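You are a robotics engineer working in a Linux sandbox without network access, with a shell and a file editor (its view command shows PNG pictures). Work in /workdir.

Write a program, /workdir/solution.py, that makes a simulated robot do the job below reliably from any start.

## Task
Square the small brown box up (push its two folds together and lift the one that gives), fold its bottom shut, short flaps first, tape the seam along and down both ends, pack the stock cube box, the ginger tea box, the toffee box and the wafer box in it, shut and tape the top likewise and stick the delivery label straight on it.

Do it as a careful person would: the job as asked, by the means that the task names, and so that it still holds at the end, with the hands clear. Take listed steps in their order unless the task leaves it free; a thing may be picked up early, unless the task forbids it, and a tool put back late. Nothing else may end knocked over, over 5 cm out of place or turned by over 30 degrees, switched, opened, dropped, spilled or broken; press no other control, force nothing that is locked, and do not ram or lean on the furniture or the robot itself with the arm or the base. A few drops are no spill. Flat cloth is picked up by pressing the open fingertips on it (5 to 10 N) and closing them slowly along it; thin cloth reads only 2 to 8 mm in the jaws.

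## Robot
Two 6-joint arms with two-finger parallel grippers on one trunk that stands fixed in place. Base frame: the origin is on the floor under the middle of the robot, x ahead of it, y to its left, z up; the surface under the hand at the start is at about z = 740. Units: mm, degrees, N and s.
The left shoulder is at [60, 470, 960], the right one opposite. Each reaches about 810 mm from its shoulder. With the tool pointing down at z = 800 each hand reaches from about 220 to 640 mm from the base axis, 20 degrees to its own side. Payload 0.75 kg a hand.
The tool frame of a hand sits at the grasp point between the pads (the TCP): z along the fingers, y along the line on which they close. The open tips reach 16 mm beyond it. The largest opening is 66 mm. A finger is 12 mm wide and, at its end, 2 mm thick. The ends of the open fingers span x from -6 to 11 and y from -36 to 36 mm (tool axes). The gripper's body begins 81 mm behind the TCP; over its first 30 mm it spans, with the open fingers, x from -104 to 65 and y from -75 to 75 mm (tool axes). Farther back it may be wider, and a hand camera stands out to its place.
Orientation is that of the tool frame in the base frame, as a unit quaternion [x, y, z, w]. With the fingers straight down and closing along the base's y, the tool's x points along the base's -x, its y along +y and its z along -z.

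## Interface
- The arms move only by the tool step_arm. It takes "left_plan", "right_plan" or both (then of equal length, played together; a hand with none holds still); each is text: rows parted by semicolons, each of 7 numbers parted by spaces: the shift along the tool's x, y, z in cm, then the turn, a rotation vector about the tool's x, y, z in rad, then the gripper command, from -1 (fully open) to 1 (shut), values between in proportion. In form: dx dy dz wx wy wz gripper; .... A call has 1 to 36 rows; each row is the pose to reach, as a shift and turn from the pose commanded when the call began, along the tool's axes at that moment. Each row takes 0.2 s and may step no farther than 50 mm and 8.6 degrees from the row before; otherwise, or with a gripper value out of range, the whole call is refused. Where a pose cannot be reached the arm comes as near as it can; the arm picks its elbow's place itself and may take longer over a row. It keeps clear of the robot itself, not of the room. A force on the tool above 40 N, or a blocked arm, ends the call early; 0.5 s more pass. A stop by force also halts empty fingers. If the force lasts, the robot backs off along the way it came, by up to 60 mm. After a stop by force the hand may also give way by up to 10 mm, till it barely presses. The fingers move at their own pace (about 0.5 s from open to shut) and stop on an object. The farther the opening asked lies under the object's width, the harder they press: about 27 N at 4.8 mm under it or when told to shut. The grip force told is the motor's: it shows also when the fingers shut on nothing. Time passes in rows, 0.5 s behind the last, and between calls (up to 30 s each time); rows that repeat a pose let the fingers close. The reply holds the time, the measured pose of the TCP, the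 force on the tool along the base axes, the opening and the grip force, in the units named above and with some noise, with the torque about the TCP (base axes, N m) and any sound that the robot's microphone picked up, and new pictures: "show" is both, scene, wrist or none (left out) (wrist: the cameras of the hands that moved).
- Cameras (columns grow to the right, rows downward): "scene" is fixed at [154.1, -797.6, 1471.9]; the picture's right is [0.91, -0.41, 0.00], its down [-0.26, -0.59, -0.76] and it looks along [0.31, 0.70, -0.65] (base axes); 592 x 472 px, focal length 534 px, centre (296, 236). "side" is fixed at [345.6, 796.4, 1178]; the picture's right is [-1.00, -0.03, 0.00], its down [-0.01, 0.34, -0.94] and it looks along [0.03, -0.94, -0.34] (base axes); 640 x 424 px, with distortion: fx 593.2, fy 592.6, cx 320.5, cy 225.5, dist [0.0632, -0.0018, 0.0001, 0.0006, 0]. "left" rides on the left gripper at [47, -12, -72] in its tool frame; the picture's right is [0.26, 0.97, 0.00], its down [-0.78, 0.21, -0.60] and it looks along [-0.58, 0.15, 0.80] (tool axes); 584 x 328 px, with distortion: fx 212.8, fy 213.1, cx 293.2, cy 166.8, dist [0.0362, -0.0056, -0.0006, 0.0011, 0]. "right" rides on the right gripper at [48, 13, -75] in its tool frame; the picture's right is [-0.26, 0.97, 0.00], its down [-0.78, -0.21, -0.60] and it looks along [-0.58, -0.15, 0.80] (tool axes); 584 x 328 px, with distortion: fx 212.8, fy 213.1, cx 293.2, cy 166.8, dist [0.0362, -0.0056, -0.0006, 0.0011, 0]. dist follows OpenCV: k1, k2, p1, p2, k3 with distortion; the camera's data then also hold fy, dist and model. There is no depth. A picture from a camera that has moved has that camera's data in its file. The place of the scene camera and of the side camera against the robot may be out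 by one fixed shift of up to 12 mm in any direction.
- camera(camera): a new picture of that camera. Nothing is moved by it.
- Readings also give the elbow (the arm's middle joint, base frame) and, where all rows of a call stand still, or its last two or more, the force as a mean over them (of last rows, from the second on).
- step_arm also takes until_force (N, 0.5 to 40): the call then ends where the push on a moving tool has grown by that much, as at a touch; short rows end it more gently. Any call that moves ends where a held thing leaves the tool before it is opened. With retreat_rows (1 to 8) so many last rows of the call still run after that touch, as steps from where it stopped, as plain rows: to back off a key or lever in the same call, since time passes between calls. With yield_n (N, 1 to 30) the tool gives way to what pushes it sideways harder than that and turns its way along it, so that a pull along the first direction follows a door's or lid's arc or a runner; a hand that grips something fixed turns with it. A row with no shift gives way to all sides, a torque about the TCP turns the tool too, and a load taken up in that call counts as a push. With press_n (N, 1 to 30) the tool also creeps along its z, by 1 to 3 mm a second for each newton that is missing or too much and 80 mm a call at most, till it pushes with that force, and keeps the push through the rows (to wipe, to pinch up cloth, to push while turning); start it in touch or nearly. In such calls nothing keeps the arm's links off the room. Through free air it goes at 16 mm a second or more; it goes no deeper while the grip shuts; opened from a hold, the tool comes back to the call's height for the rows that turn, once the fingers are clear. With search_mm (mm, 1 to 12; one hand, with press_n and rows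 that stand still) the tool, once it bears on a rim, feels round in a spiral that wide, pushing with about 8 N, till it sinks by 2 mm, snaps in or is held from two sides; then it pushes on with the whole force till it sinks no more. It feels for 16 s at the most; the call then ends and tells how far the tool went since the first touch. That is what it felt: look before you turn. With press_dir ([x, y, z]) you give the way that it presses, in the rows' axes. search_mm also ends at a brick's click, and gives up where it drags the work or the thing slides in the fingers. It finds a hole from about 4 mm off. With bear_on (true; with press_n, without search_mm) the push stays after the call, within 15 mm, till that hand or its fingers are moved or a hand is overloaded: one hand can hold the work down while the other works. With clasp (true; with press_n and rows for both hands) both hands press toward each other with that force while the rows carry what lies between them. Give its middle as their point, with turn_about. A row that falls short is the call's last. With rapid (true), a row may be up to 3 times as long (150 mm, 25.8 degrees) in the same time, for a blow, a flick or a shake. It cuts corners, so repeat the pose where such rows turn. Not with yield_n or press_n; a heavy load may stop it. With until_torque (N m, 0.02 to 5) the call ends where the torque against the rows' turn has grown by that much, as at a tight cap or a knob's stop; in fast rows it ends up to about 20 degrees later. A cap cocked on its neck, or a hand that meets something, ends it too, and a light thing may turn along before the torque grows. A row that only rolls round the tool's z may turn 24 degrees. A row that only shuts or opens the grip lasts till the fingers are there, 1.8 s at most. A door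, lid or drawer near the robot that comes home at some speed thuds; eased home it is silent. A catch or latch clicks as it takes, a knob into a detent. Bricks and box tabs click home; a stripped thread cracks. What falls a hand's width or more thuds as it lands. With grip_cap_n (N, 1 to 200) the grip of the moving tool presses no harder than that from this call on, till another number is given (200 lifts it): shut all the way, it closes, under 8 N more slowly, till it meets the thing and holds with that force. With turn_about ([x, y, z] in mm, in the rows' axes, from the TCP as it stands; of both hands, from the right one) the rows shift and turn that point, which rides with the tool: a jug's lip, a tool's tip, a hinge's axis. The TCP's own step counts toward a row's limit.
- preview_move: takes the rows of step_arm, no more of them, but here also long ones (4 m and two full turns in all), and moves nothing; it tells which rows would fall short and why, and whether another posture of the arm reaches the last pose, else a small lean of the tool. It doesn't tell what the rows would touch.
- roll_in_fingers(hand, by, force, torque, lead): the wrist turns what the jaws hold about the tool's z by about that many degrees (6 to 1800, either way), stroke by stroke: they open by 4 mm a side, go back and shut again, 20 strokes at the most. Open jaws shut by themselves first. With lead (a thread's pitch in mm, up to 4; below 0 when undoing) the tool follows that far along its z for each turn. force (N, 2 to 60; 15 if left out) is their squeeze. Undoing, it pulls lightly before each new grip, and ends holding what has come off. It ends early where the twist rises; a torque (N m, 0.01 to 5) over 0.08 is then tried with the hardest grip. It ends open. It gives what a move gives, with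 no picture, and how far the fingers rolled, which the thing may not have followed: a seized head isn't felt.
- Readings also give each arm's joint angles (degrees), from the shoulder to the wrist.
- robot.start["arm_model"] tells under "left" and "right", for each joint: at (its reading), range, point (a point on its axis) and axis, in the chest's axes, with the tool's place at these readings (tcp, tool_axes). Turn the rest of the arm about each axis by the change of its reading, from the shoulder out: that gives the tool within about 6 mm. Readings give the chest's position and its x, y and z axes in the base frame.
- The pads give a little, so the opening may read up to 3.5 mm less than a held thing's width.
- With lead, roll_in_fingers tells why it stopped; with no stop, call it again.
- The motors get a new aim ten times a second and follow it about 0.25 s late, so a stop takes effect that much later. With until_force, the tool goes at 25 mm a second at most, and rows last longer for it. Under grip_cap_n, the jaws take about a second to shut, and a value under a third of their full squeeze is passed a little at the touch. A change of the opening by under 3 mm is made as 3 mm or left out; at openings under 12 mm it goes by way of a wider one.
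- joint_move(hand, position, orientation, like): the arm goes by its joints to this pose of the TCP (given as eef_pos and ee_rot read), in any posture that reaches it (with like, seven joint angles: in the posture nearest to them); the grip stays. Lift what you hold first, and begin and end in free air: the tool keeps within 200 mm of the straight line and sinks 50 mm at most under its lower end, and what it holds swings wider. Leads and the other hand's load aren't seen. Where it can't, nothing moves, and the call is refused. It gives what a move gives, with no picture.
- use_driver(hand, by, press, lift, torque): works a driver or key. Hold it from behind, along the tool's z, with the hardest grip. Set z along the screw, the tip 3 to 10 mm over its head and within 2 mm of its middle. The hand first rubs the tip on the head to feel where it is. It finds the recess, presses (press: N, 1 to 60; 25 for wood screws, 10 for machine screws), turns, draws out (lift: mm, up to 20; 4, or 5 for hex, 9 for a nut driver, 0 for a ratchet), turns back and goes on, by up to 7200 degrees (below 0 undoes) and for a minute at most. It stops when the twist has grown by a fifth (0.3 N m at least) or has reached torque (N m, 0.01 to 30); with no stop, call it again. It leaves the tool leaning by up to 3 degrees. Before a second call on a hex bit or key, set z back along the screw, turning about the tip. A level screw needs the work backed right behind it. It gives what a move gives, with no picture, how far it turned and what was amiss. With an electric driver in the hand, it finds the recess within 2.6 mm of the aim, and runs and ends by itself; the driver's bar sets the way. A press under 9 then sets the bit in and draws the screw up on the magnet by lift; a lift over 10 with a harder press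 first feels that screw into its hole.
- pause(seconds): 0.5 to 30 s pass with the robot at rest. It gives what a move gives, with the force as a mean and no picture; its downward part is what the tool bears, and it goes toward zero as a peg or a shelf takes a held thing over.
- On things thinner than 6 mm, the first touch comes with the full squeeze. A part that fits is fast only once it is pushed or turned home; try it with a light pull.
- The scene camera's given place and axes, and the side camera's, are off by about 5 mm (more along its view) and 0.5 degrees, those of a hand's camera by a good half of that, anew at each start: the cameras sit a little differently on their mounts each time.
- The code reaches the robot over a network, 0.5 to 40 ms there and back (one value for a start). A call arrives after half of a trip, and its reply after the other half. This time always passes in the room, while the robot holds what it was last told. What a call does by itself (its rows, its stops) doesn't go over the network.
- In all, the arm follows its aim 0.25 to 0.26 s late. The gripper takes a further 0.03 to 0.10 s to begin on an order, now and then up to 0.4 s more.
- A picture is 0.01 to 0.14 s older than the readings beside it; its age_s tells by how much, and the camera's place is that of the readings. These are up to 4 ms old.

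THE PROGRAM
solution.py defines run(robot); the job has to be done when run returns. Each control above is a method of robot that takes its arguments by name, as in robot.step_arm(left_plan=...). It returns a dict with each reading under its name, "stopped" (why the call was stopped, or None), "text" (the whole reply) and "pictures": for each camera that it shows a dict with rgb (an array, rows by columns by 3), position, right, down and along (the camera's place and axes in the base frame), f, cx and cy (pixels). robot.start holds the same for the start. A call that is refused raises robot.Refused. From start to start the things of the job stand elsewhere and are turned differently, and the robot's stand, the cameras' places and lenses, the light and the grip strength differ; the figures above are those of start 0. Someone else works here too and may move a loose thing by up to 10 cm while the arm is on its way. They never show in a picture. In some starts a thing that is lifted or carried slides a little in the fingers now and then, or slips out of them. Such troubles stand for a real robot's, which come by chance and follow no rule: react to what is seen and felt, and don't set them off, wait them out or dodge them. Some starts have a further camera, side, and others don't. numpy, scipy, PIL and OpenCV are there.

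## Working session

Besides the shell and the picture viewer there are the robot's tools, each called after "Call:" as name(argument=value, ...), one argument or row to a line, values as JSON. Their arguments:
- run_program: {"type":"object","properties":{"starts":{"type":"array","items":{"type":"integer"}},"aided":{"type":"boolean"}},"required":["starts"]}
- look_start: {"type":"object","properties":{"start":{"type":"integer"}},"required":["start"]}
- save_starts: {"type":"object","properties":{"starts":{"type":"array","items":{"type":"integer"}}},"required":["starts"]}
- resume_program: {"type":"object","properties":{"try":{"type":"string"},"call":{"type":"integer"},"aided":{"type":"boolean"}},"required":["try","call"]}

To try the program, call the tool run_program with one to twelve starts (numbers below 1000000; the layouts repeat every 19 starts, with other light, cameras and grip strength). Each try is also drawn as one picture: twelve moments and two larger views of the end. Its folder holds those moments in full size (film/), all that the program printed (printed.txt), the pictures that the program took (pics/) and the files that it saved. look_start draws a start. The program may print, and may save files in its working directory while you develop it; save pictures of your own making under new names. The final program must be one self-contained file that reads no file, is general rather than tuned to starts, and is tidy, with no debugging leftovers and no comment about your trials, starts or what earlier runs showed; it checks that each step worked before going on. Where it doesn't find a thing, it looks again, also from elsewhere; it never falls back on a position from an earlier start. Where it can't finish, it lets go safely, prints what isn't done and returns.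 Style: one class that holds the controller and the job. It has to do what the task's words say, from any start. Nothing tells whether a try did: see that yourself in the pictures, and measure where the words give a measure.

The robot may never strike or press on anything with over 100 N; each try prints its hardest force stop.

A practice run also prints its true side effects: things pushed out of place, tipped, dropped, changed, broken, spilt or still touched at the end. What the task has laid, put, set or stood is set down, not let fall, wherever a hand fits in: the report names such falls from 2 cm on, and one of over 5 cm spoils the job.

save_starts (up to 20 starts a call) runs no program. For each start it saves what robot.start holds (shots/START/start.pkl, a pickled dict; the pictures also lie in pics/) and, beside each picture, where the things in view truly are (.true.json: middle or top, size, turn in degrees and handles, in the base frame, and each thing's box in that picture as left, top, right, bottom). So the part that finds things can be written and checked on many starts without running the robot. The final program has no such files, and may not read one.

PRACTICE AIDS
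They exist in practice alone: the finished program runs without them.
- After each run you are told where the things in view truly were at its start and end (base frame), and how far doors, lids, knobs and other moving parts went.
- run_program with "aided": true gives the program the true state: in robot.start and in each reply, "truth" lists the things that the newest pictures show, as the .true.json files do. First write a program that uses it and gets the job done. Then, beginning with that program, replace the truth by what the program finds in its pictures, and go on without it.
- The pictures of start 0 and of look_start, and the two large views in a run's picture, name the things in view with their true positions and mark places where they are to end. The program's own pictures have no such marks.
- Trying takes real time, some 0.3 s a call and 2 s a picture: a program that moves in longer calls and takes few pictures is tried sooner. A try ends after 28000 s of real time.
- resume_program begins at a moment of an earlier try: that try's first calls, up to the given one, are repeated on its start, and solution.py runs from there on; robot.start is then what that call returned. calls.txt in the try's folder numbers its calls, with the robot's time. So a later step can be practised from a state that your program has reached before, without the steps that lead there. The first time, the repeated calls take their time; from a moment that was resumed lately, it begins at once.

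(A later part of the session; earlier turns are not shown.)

View /workdir/view/a.png

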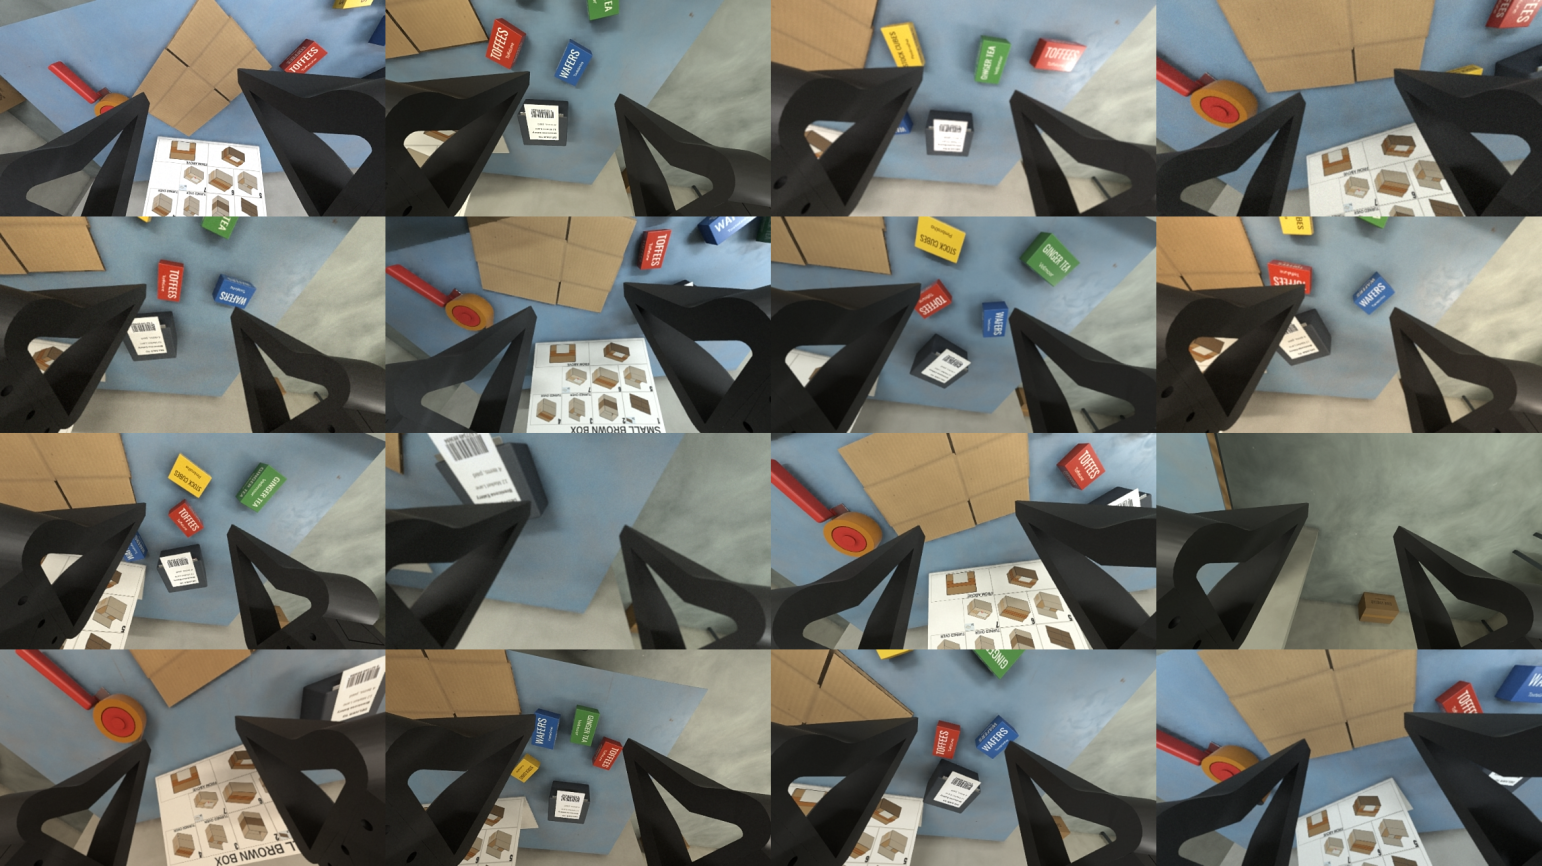

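```bash
cd /workdir && ls && wc -l src/* dev/* exp/e1[45].py exp/e2*.py exp/e3*.py tools/* && cat src/a_geom.py
```

```text
dev
exp
mk.sh
mk2.sh
pics
runs
shots
solution.py
src
start0
tools
view
  187 src/a_geom.py
   23 src/b_box.py
  226 src/c_ctrl.py
   58 dev/base0.py
  147 dev/base1.py
  118 dev/dev.py
   80 dev/lib0.py
   25 exp/e14.py
   30 exp/e15.py
   21 exp/e2.py
   44 exp/e20.py
   24 exp/e21.py
   23 exp/e22.py
   20 exp/e23.py
   17 exp/e24.py
   12 exp/e25.py
   31 exp/e26.py
   13 exp/e27.py
   32 exp/e28.py
   15 exp/e29.py
   16 exp/e3.py
   17 exp/e30.py
   13 exp/e31.py
   10 tools/crop.py
   21 tools/dry.py
   24 tools/dry2.py
   31 tools/fitarm.py
   26 tools/fitarm2.py
   27 tools/fitkp.py
   17 tools/grip.py
   14 tools/gunmap.py
   20 tools/gunv.py
   21 tools/lay.py
    4 tools/ld.py
   14 tools/mont.py
   16 tools/ov.py
   17 tools/plot.py
   74 tools/pnp.py
   27 tools/sag.py
   20 tools/sag2.py
   19 tools/t_kin.py
 1594 total
"""Squares a flat carton, tapes its bottom, packs four small boxes, tapes its top and labels it.

Lengths are in mm, angles in degrees (joint angles in radians), poses are 4 x 4 matrices.
"""
import itertools
import math

import cv2
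import numpy as np
from scipy.ndimage import map_coordinates
from scipy.optimize import least_squares
from scipy.spatial.transform import Rotation

EX, EY, UP = np.eye(3)
TABLE = 740.0


# ------------------------------------------------------------------ geometry

def unit(v):
    return np.asarray(v, float) / np.linalg.norm(v, axis=-1, keepdims=True)


def sin(deg):
    return np.sin(np.radians(deg))


def cos(deg):
    return np.cos(np.radians(deg))


def heading(v):
    return math.degrees(math.atan2(v[1], v[0]))


def wrap(deg, period=360):
    return (deg + period / 2) % period - period / 2


def rot(axis, deg):
    return cv2.Rodrigues(unit(axis) * math.radians(deg))[0]


def rotvec(R):
    return Rotation.from_matrix(R).as_rotvec()


def pose(p=(0, 0, 0), R=np.eye(3)):
    T = np.eye(4)
    T[:3, :3], T[:3, 3] = R, p
    return T


def inv(T):
    return pose(-T[:3, :3].T @ T[:3, 3], T[:3, :3].T)


def apply(T, points):
    return np.asarray(points, float) @ T[:3, :3].T + T[:3, 3]


def axes(z, x=None, y=None):
    """The rotation with this z axis whose x (or y) axis lies nearest to the one given."""
    z = unit(z)
    y = unit(np.cross(z, np.cross(y, z) if x is None else x))
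    return np.column_stack([np.cross(y, z), y, z])


def shifted(T, d):
    return pose(T[:3, 3] + d, T[:3, :3])


def back(T, mm):
    return shifted(T, -mm * T[:3, 2])


def about(point, axis, deg):
    return pose(point, rot(axis, deg)) @ pose(-np.asarray(point, float))


def between(A, B, share):
    turn = cv2.Rodrigues(share * rotvec(A[:3, :3].T @ B[:3, :3]))[0]
    return pose(A[:3, 3] + share * (B[:3, 3] - A[:3, 3]), A[:3, :3] @ turn)


def apart(A, B):
    """Distance and angle between two poses."""
    c = (np.sum(A[:3, :3] * B[:3, :3]) - 1) / 2
    return np.linalg.norm(A[:3, 3] - B[:3, 3]), math.degrees(math.acos(max(-1, min(1, c))))


def lean(toward, deg):
    """Straight down, then leant so as to point toward a level direction."""
    return unit(toward) * sin(deg) - UP * cos(deg)


def tip(point, R, y=0):
    """The tool pose that has the end of its fingers, or of the one that stands at y, at this point."""
    return pose(point, R) @ pose([-2.5, -y, -16])


def block(T, low, high):
    """A solid block, as its middle pose and half sizes."""
    return T @ pose(np.add(low, high) / 2), np.abs(np.subtract(high, low)) / 2


def block_distance(points, solid):
    d = np.abs(apply(inv(solid[0]), points)) - solid[1]
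    return np.linalg.norm(np.maximum(d, 0), axis=-1) + np.minimum(d.max(-1), 0)


# ------------------------------------------------------------------ the arms

SIDE = {'left': 1, 'right': -1}
OTHER = {'left': 'right', 'right': 'left'}
JOINT_LOW = np.radians([-172, -100, 6, -172, -102, -172])
JOINT_HIGH = np.radians([172, 67, 172, 172, 122, 172])
JOINT_AXIS = (2, 1, 1, 0, 1, 0)
JOINT_SIGN = {h: np.array([-s, 1, 1, -s, 1, -s]) for h, s in SIDE.items()}
SHOULDER = {h: np.array([60, 470 * s, 960.0]) for h, s in SIDE.items()}
LINKS = np.array([[0, 0, 0], [59.55, 0, 300], [200, 0, 0], [100, 0, 0], [199.74, 0, 0], [0, 0, 0]])
FLANGE = np.array([[0, 0, 1.0], [0, 1, 0], [-1, 0, 0]])
DOWN = axes(-UP, y=EY)
OPEN = 66.0
MOUNT = {'left': pose([46.8, -13.8, -75.4], axes([-.577, .154, .802], x=[.259, .966, 0])),
         'right': pose([49.6, 12.9, -75.4], axes([-.577, -.154, .802], x=[-.259, .966, 0]))}


def chain(hand, q):
    """For joint angles (..., 6): a point on and the direction of each axis, and the tool's rotation."""
    q = np.asarray(q) * JOINT_SIGN[hand] - [0, 0, math.pi / 2, 0, 0, 0]
    R = np.broadcast_to(np.eye(3), q.shape[:-1] + (3, 3)).copy()
    p = np.broadcast_to(SHOULDER[hand], q.shape[:-1] + (3,))
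    points, directions = [], []
    for j, axis in enumerate(JOINT_AXIS):
        points.append(p)
        directions.append(R[..., axis] * JOINT_SIGN[hand][j])
        a, b, c, s = (axis + 1) % 3, (axis + 2) % 3, np.cos(q[..., j, None]), np.sin(q[..., j, None])
        R[..., a], R[..., b] = c * R[..., a] + s * R[..., b], c * R[..., b] - s * R[..., a]
        p = p + R @ LINKS[j]
    return np.stack(points, -2), np.stack(directions, -2), R @ FLANGE


def forward(hand, q):
    points, _, R = chain(hand, q)
    return pose(points[5], R)


def inverse(hand, T):
    """Both elbow-up postures that put the tool at T, joint ends disregarded."""
    R = T[:3, :3] @ FLANGE.T
    wrist = T[:3, 3] - LINKS[4, 0] * R[:, 0] - SHOULDER[hand]
    upper, fore, span = np.linalg.norm(LINKS[1]), 300.0, np.linalg.norm(wrist)
    if not 20 < span < upper + fore - 1e-6:
        return []
    crank = math.atan2(LINKS[1, 0], LINKS[1, 2])
    q0 = math.atan2(wrist[1], wrist[0])
    q1 = math.acos(wrist[2] / span) - crank - math.acos((upper ** 2 + span ** 2 - fore ** 2) / (2 * upper * span))
    q2 = math.pi + crank - math.acos((upper ** 2 + fore ** 2 - span ** 2) / (2 * upper * fore))
    M = (rot(UP, math.degrees(q0)) @ rot(EY, math.degrees(q1 + q2) - 90)).T @ R
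    return [JOINT_SIGN[hand] * [q0, q1, q2, math.atan2(s * M[1, 0], -s * M[2, 0]),
                                s * math.acos(max(-1, min(1, M[0, 0]))), math.atan2(s * M[0, 1], s * M[0, 2])]
            for s in (1, -1)]


def lag(hand, q, way, load):
    """How far the soft joints rest from their aim: sag under weight, and friction against their last way."""
    points, directions, R = chain(hand, q)
    torque = np.zeros(6)
    for joints, at, weight in ((2, points[2], 10), (3, points[4], 5), (6, points[5] + R @ [-17, 0, -100], 8.4),
                               (6, points[5] + R @ load[:3], load[3])):
        torque[:joints] -= weight * np.sum(directions * np.cross(at - points, UP), 1)[:joints] / 1000
    sag = torque * [0, .137, .09, .45, .35, 0] + [0, .18, 0, 0, 0, 0]
    rub = np.array([.15, .52 + .055 * torque[1], .38, .13, .17, .13])
    return np.radians(sag - way * rub)


def hand_balls(hand, opening):
    """Balls (x, y, z, radius in the tool frame) that cover the fingers, the gripper and its cameras."""
    finger = [(0, 2, 12, 4), (0, 4, 0, 8), (-7, 7, -15, 9), (7, 7, -15, 9), (-13, 11, -33, 12), (13, 11, -33, 12),
              (-12, 14, -55, 15), (12, 14, -55, 15), (0, 16, -72, 20)]
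    balls = [(x, s * (opening / 2 + y), z, r) for x, y, z, r in finger for s in (1, -1)]
    balls += [(x, y, -92, 19) for x in (-12, 12) for y in (-58, -30, 0, 30, 58)]
    balls += [(53, -13 * SIDE[hand], -72, 14), (50, -13 * SIDE[hand], -90, 14), (-85, 0, -120, 30),
              (-45, 0, -115, 22), (0, 0, -125, 33), (0, 0, -160, 30), (0, 0, -200, 35)]
    return np.array(balls, float)
```

```bash
cd /workdir && cat src/b_box.py src/c_ctrl.py dev/dev.py mk2.sh tools/dry2.py tools/ld.py
```

```text
# ------------------------------------------------------------------ the box

FAR, LEFT, NEAR, RIGHT = range(4)
OVER = pose(R=rot(EY, 180))


def hinge(side, angle=0.0):
    """An upper flap in the frame of the standing box: x inward, y along its crease, z along the flap."""
    crease = [-76.75, 0, 51] if side % 2 else [-111.75, 0, 47]
    return pose(R=rot(UP, 180 + 90 * side)) @ pose(crease, rot(EY, angle))


def box_solids(B, upper=(0, 0, 0, 0), lower=(0, 0, 0, 0)):
    """Walls and flaps of the box. Its frame B has x along the seam and z through the upper opening."""
    solids = []
    for side in range(4):
        half = 110 if side % 2 else 74
        solids.append(block(B @ hinge(side), [-2, -half - 3, -98], [2, half + 3, 0]))
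        for end, angles in ((B, upper), (B @ OVER, lower)):
            solids.append(block(end @ hinge(side, angles[side]), [-2, -half, 0], [2, half, 77]))
    return solids

class Trouble(Exception):
    """A step could not be done."""


class Packer:
    """The two arms, what is known of the table, and the job."""

    def __init__(self, robot):
        self.robot = robot
        self.reading = robot.start
        self.random = np.random.default_rng(0)
        # Calibration: joint offsets, shift of the arm's base, pose of the camera on the hand.
        self.offset = {h: np.zeros(6) for h in SIDE}
        self.base = {h: np.zeros(3) for h in SIDE}
        self.mount = dict(MOUNT)
        # Control: wanted joint readings, their last direction, a correction, and the pose last commanded.
        self.wanted = {h: self.joints(h) for h in SIDE}
        self.way = {h: np.zeros(6) for h in SIDE}
        self.trim = {h: np.zeros(6) for h in SIDE}
        self.load = {h: np.zeros(4) for h in SIDE}
        self.command = {h: forward(h, q - lag(h, q, 0, self.load[h])) for h, q in self.wanted.items()}
        self.opening = {h: OPEN for h in SIDE}
        # The room: blocks by the name of their thing, and balls round what each hand holds.
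        self.solids = {'stand': [block(pose(), [-200, -800, 700], [175, 800, 836])]}
        self.held = {h: np.zeros((0, 4)) for h in SIDE}

    # -------------------------------------------------------------- where the arms are

    def joints(self, hand):
        return np.radians(np.delete(self.reading[hand + '_joint angles'], 2))

    def tool(self, hand, q):
        return shifted(forward(hand, q + self.offset[hand]), self.base[hand])

    def at(self, hand):
        return self.tool(hand, self.joints(hand))

    def aim(self, hand):
        return self.tool(hand, self.wanted[hand])

    def postures(self, hand, T):
        found = [q - self.offset[hand] for q in inverse(hand, shifted(T, -self.base[hand]))]
        return [q for q in found if (q > JOINT_LOW).all() and (q < JOINT_HIGH).all()]

    def balls(self, hand, path, opening=None):
        """Centres (postures x balls x 3) and radii of the balls round an arm, its hand and its load."""
        points, _, R = chain(hand, np.atleast_2d(path) + self.offset[hand])
        points = points + self.base[hand]
        local = np.vstack([hand_balls(hand, self.opening[hand] if opening is None else opening), self.held[hand]])
        share = np.linspace(.15, 1, 6)[:, None]
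        fore = points[:, 4:5] + share * (points[:, 2:3] - points[:, 4:5])
        centres = points[:, 5:6] + local[:, :3] @ R.transpose(0, 2, 1)
        return np.concatenate([centres, fore], 1), np.r_[local[:, 3], [36] * 6]

    def clearance(self, hand, path, ignore=(), opening=None, other=None):
        """For each posture, the least distance to the table, the things on it and the other arm."""
        centres, radii = self.balls(hand, path, opening)
        room = np.full(centres.shape[:2], 999.0) if 'table' in ignore else centres[..., 2] - TABLE
        for name, solids in self.solids.items():
            for solid in solids if name not in ignore else ():
                room = np.minimum(room, block_distance(centres, solid))
        if 'arm' not in ignore:
            theirs, sizes = self.balls(OTHER[hand], self.wanted[OTHER[hand]] if other is None else other)
            square = (centres ** 2).sum(-1)[..., None] + (theirs ** 2).sum(-1)[:, None] \
                - 2 * centres @ theirs.transpose(0, 2, 1)
            room = np.minimum(room, (np.sqrt(np.maximum(square, 0)) - sizes).min(-1))
        return (room - radii).min(1)

    # -------------------------------------------------------------- planning

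    def follow(self, hand, q, poses, counts):
        """The joint path from q along straight lines through poses, or None if the arm cannot follow."""
        path, start = [q], self.tool(hand, q)
        for T, count in zip(poses, counts):
            done, step = 0.0, 1 / count
            while done < 1 - 1e-9:
                found = self.postures(hand, between(start, T, min(1, done + step)))
                found = [f for f in found if np.abs(f - path[-1]).max() < .25]
                if found:
                    path.append(found[0])
                    done, step = done + step, min(2 * step, 1 / count)
                elif step * count > .2:
                    step /= 2
                else:
                    return None
            start = T

    @staticmethod
    def counts(start, poses, mm, deg):
        steps = [apart(A, B) for A, B in zip([start] + poses, poses)]
        return [max(1, math.ceil(max(far / mm, turn / deg))) for far, turn in steps]

    def ways(self, hand, poses):
        """The joint paths, one for each posture of the wrist that can do it, through these poses."""
        counts = self.counts(poses[0], poses[1:], 30, 7)
        paths = [self.follow(hand, q, poses[1:], counts) for q in self.postures(hand, poses[0])]
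        return [p for p in paths if p is not None]

    @staticmethod
    def ease(path):
        """Degrees to spare along a path: to the joint ends, a stretched elbow and a straight wrist."""
        return math.degrees(min((path - JOINT_LOW).min(), (JOINT_HIGH - path).min(), path[:, 2].min() - .4,
                                np.abs(path[:, 4]).min() + .05))

    def route(self, hand, goal, ignore=()):
        """Corners of a joint path to the goal posture that keeps clear of everything."""
        start, scale = self.wanted[hand], np.array([500, 500, 400, 200, 250, 120])
        ends = np.array([start, goal])
        at_ends = self.clearance(hand, ends, ignore)

        def length(a, b):
            return np.linalg.norm((a - b) * scale, axis=-1)

        def free(a, b):
            path = np.linspace(a, b, int(length(a, b) / 12) + 2)
            straight = path[np.abs(path[:, 4]) < .17, 3]
            if len(straight) and np.ptp(straight) > .5:
                return False
            needed = np.minimum((at_ends - 2 + .15 * length(path[:, None], ends)).min(1), 22)
            return (self.clearance(hand, path, ignore) >= needed).all()

        if free(start, goal):
            return [start, goal]
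        trees = [[[start]], [[goal]]]
        for attempt in range(1200):
            mine, theirs = trees[attempt % 2], trees[1 - attempt % 2]
            branch = mine[self.random.integers(len(mine))]
            new = branch[-1] + self.random.uniform(0, .4) * (theirs[0][0] - branch[-1])
            new = new + (self.random.normal(size=6) - [0, 1, .5, 0, 0, 0]) * self.random.uniform(20, 110) / scale
            new = np.clip(new, np.maximum(JOINT_LOW, [-1, -.9, .5, -9, -9, -9]), np.minimum(JOINT_HIGH, [1.8, 9, 2.7, 9, 9, 9]))
            if abs(new[4]) < .2 or not free(branch[-1], new):
                continue
            mine.append(branch + [new])
            nearest = min(theirs, key=lambda b: length(b[-1], new) * self.random.uniform(.6, 1))
            if free(new, nearest[-1]):
                corners = (mine[-1] + nearest[::-1])[::1 - 2 * (attempt % 2)]
                short = [0]
                while short[-1] < len(corners) - 1:
                    short.append(next(k for k in range(len(corners) - 1, short[-1], -1)
                                      if k == short[-1] + 1 or free(corners[short[-1]], corners[k])))
                return [corners[k] for k in short]
        raise Trouble('the %s arm has no free way' % hand)

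    # -------------------------------------------------------------- moving

    def call(self, control, **arguments):
        reply = getattr(self.robot, control)(**arguments)
        if 'clock' in reply:
            self.reading = reply
        return reply

    def play(self, paths, **options):
        """Plays joint paths of equal length, aiming past sag and friction. True if nothing stopped it."""
        for first in range(0, len(next(iter(paths.values()))), 36):
            plans = {}
            for hand, path in paths.items():
                origin, rows = inv(self.command[hand]), []
                for q in path[first:first + 36]:
                    self.way[hand] = np.clip(self.way[hand] + np.degrees(q - self.wanted[hand]) / .1, -1, 1)
                    self.wanted[hand] = q
                    self.trim[hand] = self.trim[hand] * (self.trim[hand] * self.way[hand] > 0)
                    self.command[hand] = forward(hand, q + self.trim[hand] - lag(hand, q, self.way[hand], self.load[hand]))
                    step = origin @ self.command[hand]
                    row = [*step[:3, 3] / 10, *rotvec(step[:3, :3]), 1 - 2 * self.opening[hand] / OPEN]
                    rows.append(' '.join('%.6f' % v for v in row))
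                plans[hand + '_plan'] = ';'.join(rows)
            reply = self.call('step_arm', **plans, **options)
            if reply['stopped'] or 'out of reach' in reply['text']:
                for hand in paths:
                    self.wanted[hand], self.way[hand], self.trim[hand] = self.joints(hand), np.zeros(6), np.zeros(6)
                    self.command[hand] = forward(hand, self.wanted[hand])
                return False
        return True

    def move(self, targets, mm=24, deg=5, **options):
        """Moves hands along straight lines, each to a pose or through a list of poses, mm and deg a row."""
        targets = {h: [T] if isinstance(T, np.ndarray) else list(T) for h, T in targets.items()}
        counts = np.max([self.counts(self.aim(h), T, mm, deg) for h, T in targets.items()], 0)
        paths = {h: [self.wanted[h]] for h in targets}
        for leg, count in enumerate(counts):
            for count in (count, 2 * count, 4 * count):
                legs = {h: self.follow(h, paths[h][-1], [T[leg]], [count]) for h, T in targets.items()}
                if any(p is None for p in legs.values()):
                    raise Trouble('a move is out of reach')
                if len({len(p) for p in legs.values()}) == 1:
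                    break
            for hand, path in legs.items():
                paths[hand] += list(path[1:]) + [path[-1]] * (max(map(len, legs.values())) - len(path))
        return self.play({h: p[1:] for h, p in paths.items()}, **options)

    def travel(self, hand, goal, ignore=(), pace=1.0):
        """Takes an arm round whatever is in its way to a posture."""
        self.trim[hand] = np.zeros(6)
        for _ in range(3):
            corners, path = self.route(hand, goal, ignore), []
            for a, b in zip(corners, corners[1:]):
                poses = [forward(hand, q) for q in np.linspace(a, b, 13)]
                far, turn = 12 * np.max([apart(A, B) for A, B in zip(poses, poses[1:])], 0)
                count = math.ceil(max(far / 36, turn / 6.8, np.abs(a - b).max() / .2, .5) / pace)
                path += [a + (b - a) * .3 / count] + list(np.linspace(a, b, count + 1)[1:])
            if self.play({hand: path}) and np.abs(self.joints(hand) - goal).max() < .1:
                return
            self.wanted[hand] = self.joints(hand)
        raise Trouble('the %s arm is held up' % hand)

    def reach(self, hand, poses, ignore=(), pace=1.0):
        """Travels to the first of some poses, in the posture from which the rest are best followed."""
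        paths = self.ways(hand, [poses] if isinstance(poses, np.ndarray) else poses)
        if not paths:
            raise Trouble('a place is out of the %s arm\'s reach' % hand)
        best = max(paths, key=lambda p: min(self.ease(p), 15) - np.abs(p[0] - self.wanted[hand]).sum())
        self.travel(hand, best[0], ignore, pace)

    def settle(self, *hands):
        """Makes up for what friction still holds the joints back."""
        for hand in hands:
            error = self.wanted[hand] - self.joints(hand)
            self.trim[hand] = self.trim[hand] + np.where(error * self.way[hand] > 0, error, 0)
        self.play({h: [self.wanted[h]] for h in hands})

    def jaws(self, hand, opening, **options):
        self.opening[hand] = opening
        self.play({hand: [self.wanted[hand]] * 2}, **options)
        return self.reading[hand + '_width']

import pickle, copy, os, sys, time, json, glob
np.set_printoptions(precision=1, suppress=True, linewidth=200)
BOX = 'small brown box'; GUN = 'red tape gun'
CAL = {14: {'left': ([0.58, 0.16, -0.21, -1.47, 0.73, 0.54], [2.81, 1.14, -0.34], [3.89, 0.92, -1.22, -0.23, 0.09, 0.03]), 'right': ([-0.28, 0.34, 0.01, 0.17, 1.78, -2.11], [6.31, 3.36, 1.95], [-1.63, -2.21, 0.02, 0.01, 0.04, 0.06])},
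       9: {'left': ([0.48, 0.13, -0.14, -1.39, 2.03, 1.8], [6.86, -0.15, -1.77], [3.53, -1.6, 3.56, 0, -0.32, -0.22]), 'right': ([-0.19, 0.29, -0.75, 1.05, -3.46, -3.8], [-16.41, 0.32, -0.52], [3.01, -0.58, 2.34, -0.07, -0.02, 0.01])},
       4: {'left': ([0.66, 0.52, -0.81, -1.32, -3.4, 4.07], [-10.55, -0.43, 0.76], [3.29, 0.65, -4.82, 0.2, -0.16, -0.15]), 'right': ([-0.88, -0.39, 0.38, 2.55, -0.03, -0.78], [-0.21, 0.72, 0.43], [-0.03, 0.59, 4.35, -0.21, -0.18, -0.15])}}
class Dev(Packer):
    """logging, truth and resume; mark(name) stores the state so that resume=(try, name) goes on from there"""
    def __init__(self, robot, cal=None, resume=None, old=None):
        self.n = 0; self.truth = {}
        if resume or old: robot_start = robot.start
        if resume:
            self.__dict__.update(pickle.load(open('/workdir/runs/%s/%s.pkl' % resume, 'rb'))); self.robot = robot
        elif old:
            l = [l for l in pickle.load(open('/workdir/runs/%s/log.pkl' % old[0], 'rb')) if l['n'] == old[1]][-1]
            robot.start = l['state']; Packer.__init__(self, robot); self.n = old[1]
            self.command, self.way, self.trim, self.wanted, self.truth = [dict(l[k]) for k in ('cmd', 'way', 'trim', 'qd', 'truth')]
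            self.opening = {h: (1 - g) * 33 for h, g in l['grip'].items()}
        else:
            Packer.__init__(self, robot)
            for t in robot.start.get('truth') or []: self.truth[t['name']] = dict(t, n=0)
        if cal is not None:
            for h in SIDE:
                o, b, m = CAL[cal][h]; self.offset[h] = np.radians(o); self.base[h] = np.array(b)
                self.mount[h] = pose(m[:3]) @ MOUNT[h] @ pose(R=Rotation.from_rotvec(m[3:], degrees=True).as_matrix())
    def call(self, control, **a):
        self.n += 1
        r = Packer.call(self, control, **a)
        for t in r.get('truth') or []: self.truth[t['name']] = dict(t, n=self.n)
        if control == 'step_arm' and not r['stopped']:
            for h in SIDE:
                if h + '_plan' in a: open('moves.txt', 'a').write(json.dumps([self.n, h, sys._getframe(2).f_code.co_name, *[np.round(v, 5).tolist() for v in (self.wanted[h], self.joints(h), self.way[h], self.trim[h] - lag(h, self.wanted[h], self.way[h], self.load[h]), self.load[h], r[h + '_contact_force'])]]) + '\n')
        for line in r['text'].split('\n'):
            k = line.split(':')[0]
            if not (k.startswith(('left_', 'right_', 'chest', 'clock', 'taken', 'stops so far')) or 'allow a turn' in k): print('  >', self.n, line[:250])
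        return r
    def mark(self, name):
        d = {k: v for k, v in self.__dict__.items() if k != 'robot'}
        d['reading'] = {k: v for k, v in self.reading.items() if k != 'pictures'}
        pickle.dump(d, open(name + '.pkl', 'wb')); print('MARK', name, 'call', self.n, 't=%.0f' % self.reading['clock'])
    def snap(self, cam, name=None):
        r = self.call('camera', camera=cam); p = r['pictures'][cam]
        cv2.imwrite('%03d_%s.png' % (self.n, name or cam), p['rgb'][:, :, ::-1])
        pickle.dump(dict(p=p, cam=cam, q={h: self.joints(h) for h in SIDE}, truth=r.get('truth'), offset=self.offset, base=self.base, mount=self.mount, width={h: self.reading[h + '_width'] for h in SIDE}), open('%03d_%s.pk' % (self.n, name or cam), 'wb'))
        return p
    def tell(self, tag, hands='lr', things=()):
        r = self.reading; s = '%d %s t=%.0f' % (self.n, tag, r['clock'])
        for h in SIDE:
            if h[0] in hands: s += ' | %s %s e%s F%s w%.1f' % (h[0].upper(), self.at(h)[:3, 3].round().astype(int), (self.at(h)[:3, 3] - self.aim(h)[:3, 3]).round().astype(int), np.round(r[h + '_contact_force']).astype(int), r[h + '_width'])
        ang = {''.join(w[0] for w in n.split()[3:]): t['now'] for n, t in sorted(self.truth.items()) if 'now' in t and t['n'] == self.n}
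        s += ' | ' + ' '.join('%s %.0f' % a for a in ang.items() if min(abs(a[1]), abs(a[1] - 90)) > 1.5 and (a[0] not in ('bw', 'rw') or 'lw' not in ang))
        for n in things:
            t = self.truth.get(n)
            if t and t['n'] == self.n: s += ' | %s %s y%d t%d %s' % (n[:5], np.array(t['centre'], int), t['yaw'], t['tilt'], np.array(t.get('handles', []), int).ravel())
        print(' '.join(s.split()))
    def true_box(self, fresh=1):
        """origin in the middle, X left->right, Y to the top flaps, Z front->back"""
        M = {'front': (0, 0, -76.75), 'back': (0, 0, 76.75), 'left': (-111.75, 0, 0), 'right': (111.75, 0, 0)}; A = []; P = []
        last = max(t['n'] for n, t in self.truth.items() if n.startswith(BOX))
        for n, t in self.truth.items():
            w = n.split()[3:]
            if not n.startswith(BOX) or t['n'] < last - fresh + 1 or w == ['inside']: continue
            if not w: A.append(M['front']); P.append(t['centre'])
            elif w[1] == 'wall': A.append(M[w[0]]); P.append(t['centre'])
            else: A.append(np.add(M[w[0]], [0, (51 if w[0] in ('front', 'back') else 47) * (1 if w[1] == 'top' else -1), 0])); P.append(t['pivot'])
        A, P = np.array(A, float), np.array(P, float)
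        R = Rotation.align_vectors(P - P.mean(0), A - A.mean(0))[0].as_matrix()
        return pose(P.mean(0) - R @ A.mean(0), R)
    def true_solids(self):
        for n, t in self.truth.items():
            if 'size' in t and 'centre' in t and not n.startswith(BOX):
                self.solids[n] = [(pose(t['centre'], rot(UP, t['yaw'])), np.array(t['size']) / 2)]
    def gun_solids(self, start):
        g = {4: (417, -492, 0), 9: (566, -408, 18), 14: (414, -486, 10)}[start]; G = pose([g[0], g[1], 769], rot(UP, g[2]))
        self.solids[GUN] = [block(G, [-154, -30, -29], [-20, -6, 16]), block(G, [80, -62, -29], [154, 10, 27])] + [block(G @ pose([35, 11, 0], rot(UP, a)), [-50, -27, -29], [50, 27, 29]) for a in (0, 60, 120)]
        return G
def load_truth(b, s):
    for f in glob.glob('/workdir/shots/%d/pics/*.true.json' % s):
        for t in [v for v in json.load(open(f)).values() if isinstance(v, list)][0]: b.truth[t['name']] = dict(t, n=0)
    b.true_solids(); b.G = b.gun_solids(s)
def best(b, h, cands, script, ignore=('box', 'table', 'arm'), cost=lambda *c: 0):
    out = []
    for c in cands:
        for p in b.ways(h, script(*c)): out.append((min(b.clearance(h, p, ignore).min(), 12) + min(b.ease(p), 15) - cost(*c), c, p))
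    if os.environ.get("V"): print([(o[1], round(o[0])) for o in out])
    if not out: raise Trouble('no candidate ' + h)
    sc, c, p = max(out, key=lambda o: o[0]); print(h, c, round(sc), np.degrees(p[0]).astype(int), np.degrees(p[-1]).astype(int)); return c, p
def which(robot):
    for s in CAL:
        if np.allclose(pickle.load(open('/workdir/shots/%d/start.pkl' % s, 'rb'))['left_eef_pos'], robot.start['left_eef_pos'], atol=2): return s
def true_B(b, fresh=2):
    """standing frame: z up, x away from the robot"""
    T = b.true_box(fresh); z = T[:3, 1] * np.sign(T[2, 1]); x = T[:3, 0] * np.sign(T[0, 0])
    print('B', T[:3, 3], 'yaw %.1f' % heading(x), 'z', z * 57.3)
    return pose(T[:3, 3], axes(UP, x=x))
def flank(B, f, a, t, s, side, sink=0, r=77, reach=22):
    """closed jaws, tool tilted inward by t, the flank on the flap's edge (or the tip on its face)"""
    H = hinge(f); R = hinge(f, t)[:3, :3] @ axes(-UP, y=side * EX)
    u = max(a, t + 23)
    p = np.array([r * sin(a), s, r * cos(a)]) - reach * np.array([sin(u), 0, cos(u)]) + 4.5 * np.array([-cos(u), 0, sin(u)])
    return B @ tip(apply(H, p) - sink * UP, R)
ROLLER = np.array([141, -49, 0.])
def gun_at(B, x, z, phi, y=0):
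    R = axes(-EY, x=EX * cos(phi) - UP * sin(phi))
    return B @ pose([x, y, z] - R @ ROLLER, R)
def lookat(b, h, point, dirs, dists=(170, 220)):
    out = []
    for d in dirs:
        for r in dists:
            for roll in range(0, 360, 30):
                z = unit(d); C = pose(point - r * z, rot(z, roll) @ axes(z, x=[.3, .2, 1]) @ rot(EX, -16)); T = C @ inv(b.mount[h])
                for q in b.postures(h, T): out.append((min(b.clearance(h, q)[0], 50) + min(b.ease(q[None]), 15) - 5 * np.abs(q - b.wanted[h]).sum(), q))
    sc, q = max(out, key=lambda o: o[0]); print('look', round(sc), np.degrees(q).astype(int)); b.travel(h, q); b.snap(h)
def gunpose(b):
    t = b.truth[GUN]; c = np.array(t['centre'], float); h = np.array(t['handles'], float).ravel()[:3] - c; Bi = inv(b.B)
    h = Bi[:3, :3] @ h; phi = math.degrees(math.atan2(h[2], -h[0])) + 11; r = apply(Bi, c) + axes(-EY, x=EX * cos(phi) - UP * sin(phi)) @ ROLLER
    return 'phi %.0f roller %s' % (phi, r.round()) if t['n'] == b.n else ''
#!/bin/bash
cd /workdir; ./mk.sh src/[a-y]_*.py dev/dev.py "$@"
import sys,pickle,numpy as np,os,traceback,time
ns={};exec(compile(open('/workdir/solution.py').read(),'/workdir/solution.py','exec'),ns);B=ns['Dev'];SIDE=ns['SIDE']
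class R:
    class Refused(Exception):pass
    start=pickle.load(open('/workdir/shots/%s/start.pkl'%(sys.argv[1] if len(sys.argv)>1 else 14),'rb'))
def call(s,control,**a):
    r=dict(s.reading);r['text']='clock';r['stopped']=None;r.pop('truth',None);n=0
    for h in SIDE:
        r[h+'_joint angles']=np.insert(np.degrees(s.wanted[h]),2,0)
        if h+'_plan' in a:
            A=np.array([[0]*7]+[[float(v) for v in x.split()] for x in a[h+'_plan'].split(';')]);n=len(A)
            Rr=ns['Rotation'].from_rotvec(A[:,3:6]);d=np.linalg.norm(np.diff(A[:,:3],axis=0),axis=1).max()*10;t=np.degrees((Rr[:-1].inv()*Rr[1:]).magnitude()).max()
            if d>50 or t>8.6: print('STEP TOO LONG',h,d,t)
    r['clock']+=.2*n+.3;s.reading=r;return r
B.call=call;B.snap=lambda *a,**k:None;B.mark=lambda s,n:None
last=[None]
def tell(s,tag,hands='lr',things=()):
    t=' '.join('%s %s c%d'%(h[0],np.degrees(s.wanted[h]).round().astype(int),s.clearance(h,s.wanted[h],('box',))[0]) for h in SIDE if h[0] in hands)
    if t and t!=last[0]: print(tag,'t%d'%s.reading['clock'],' '.join(t.split()))
    last[0]=t
B.tell=tell;t0=time.time()
try: ns['run'](R())
except ns['Trouble'] as e: print('ERR',e,[f.lineno for f in traceback.extract_tb(sys.exc_info()[2])],traceback.extract_tb(sys.exc_info()[2])[1].line)
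print('cpu %.1f'%(time.time()-t0))
import sys,pickle,glob
exec(''.join(open(f).read() for f in sorted(glob.glob('/workdir/src/[a-y]_*.py'))+['/workdir/dev/dev.py']))
def state(run,name):
    b=Dev.__new__(Dev);b.__dict__.update(pickle.load(open('/workdir/runs/%s/%s.pkl'%(run,name),'rb')));return b
```

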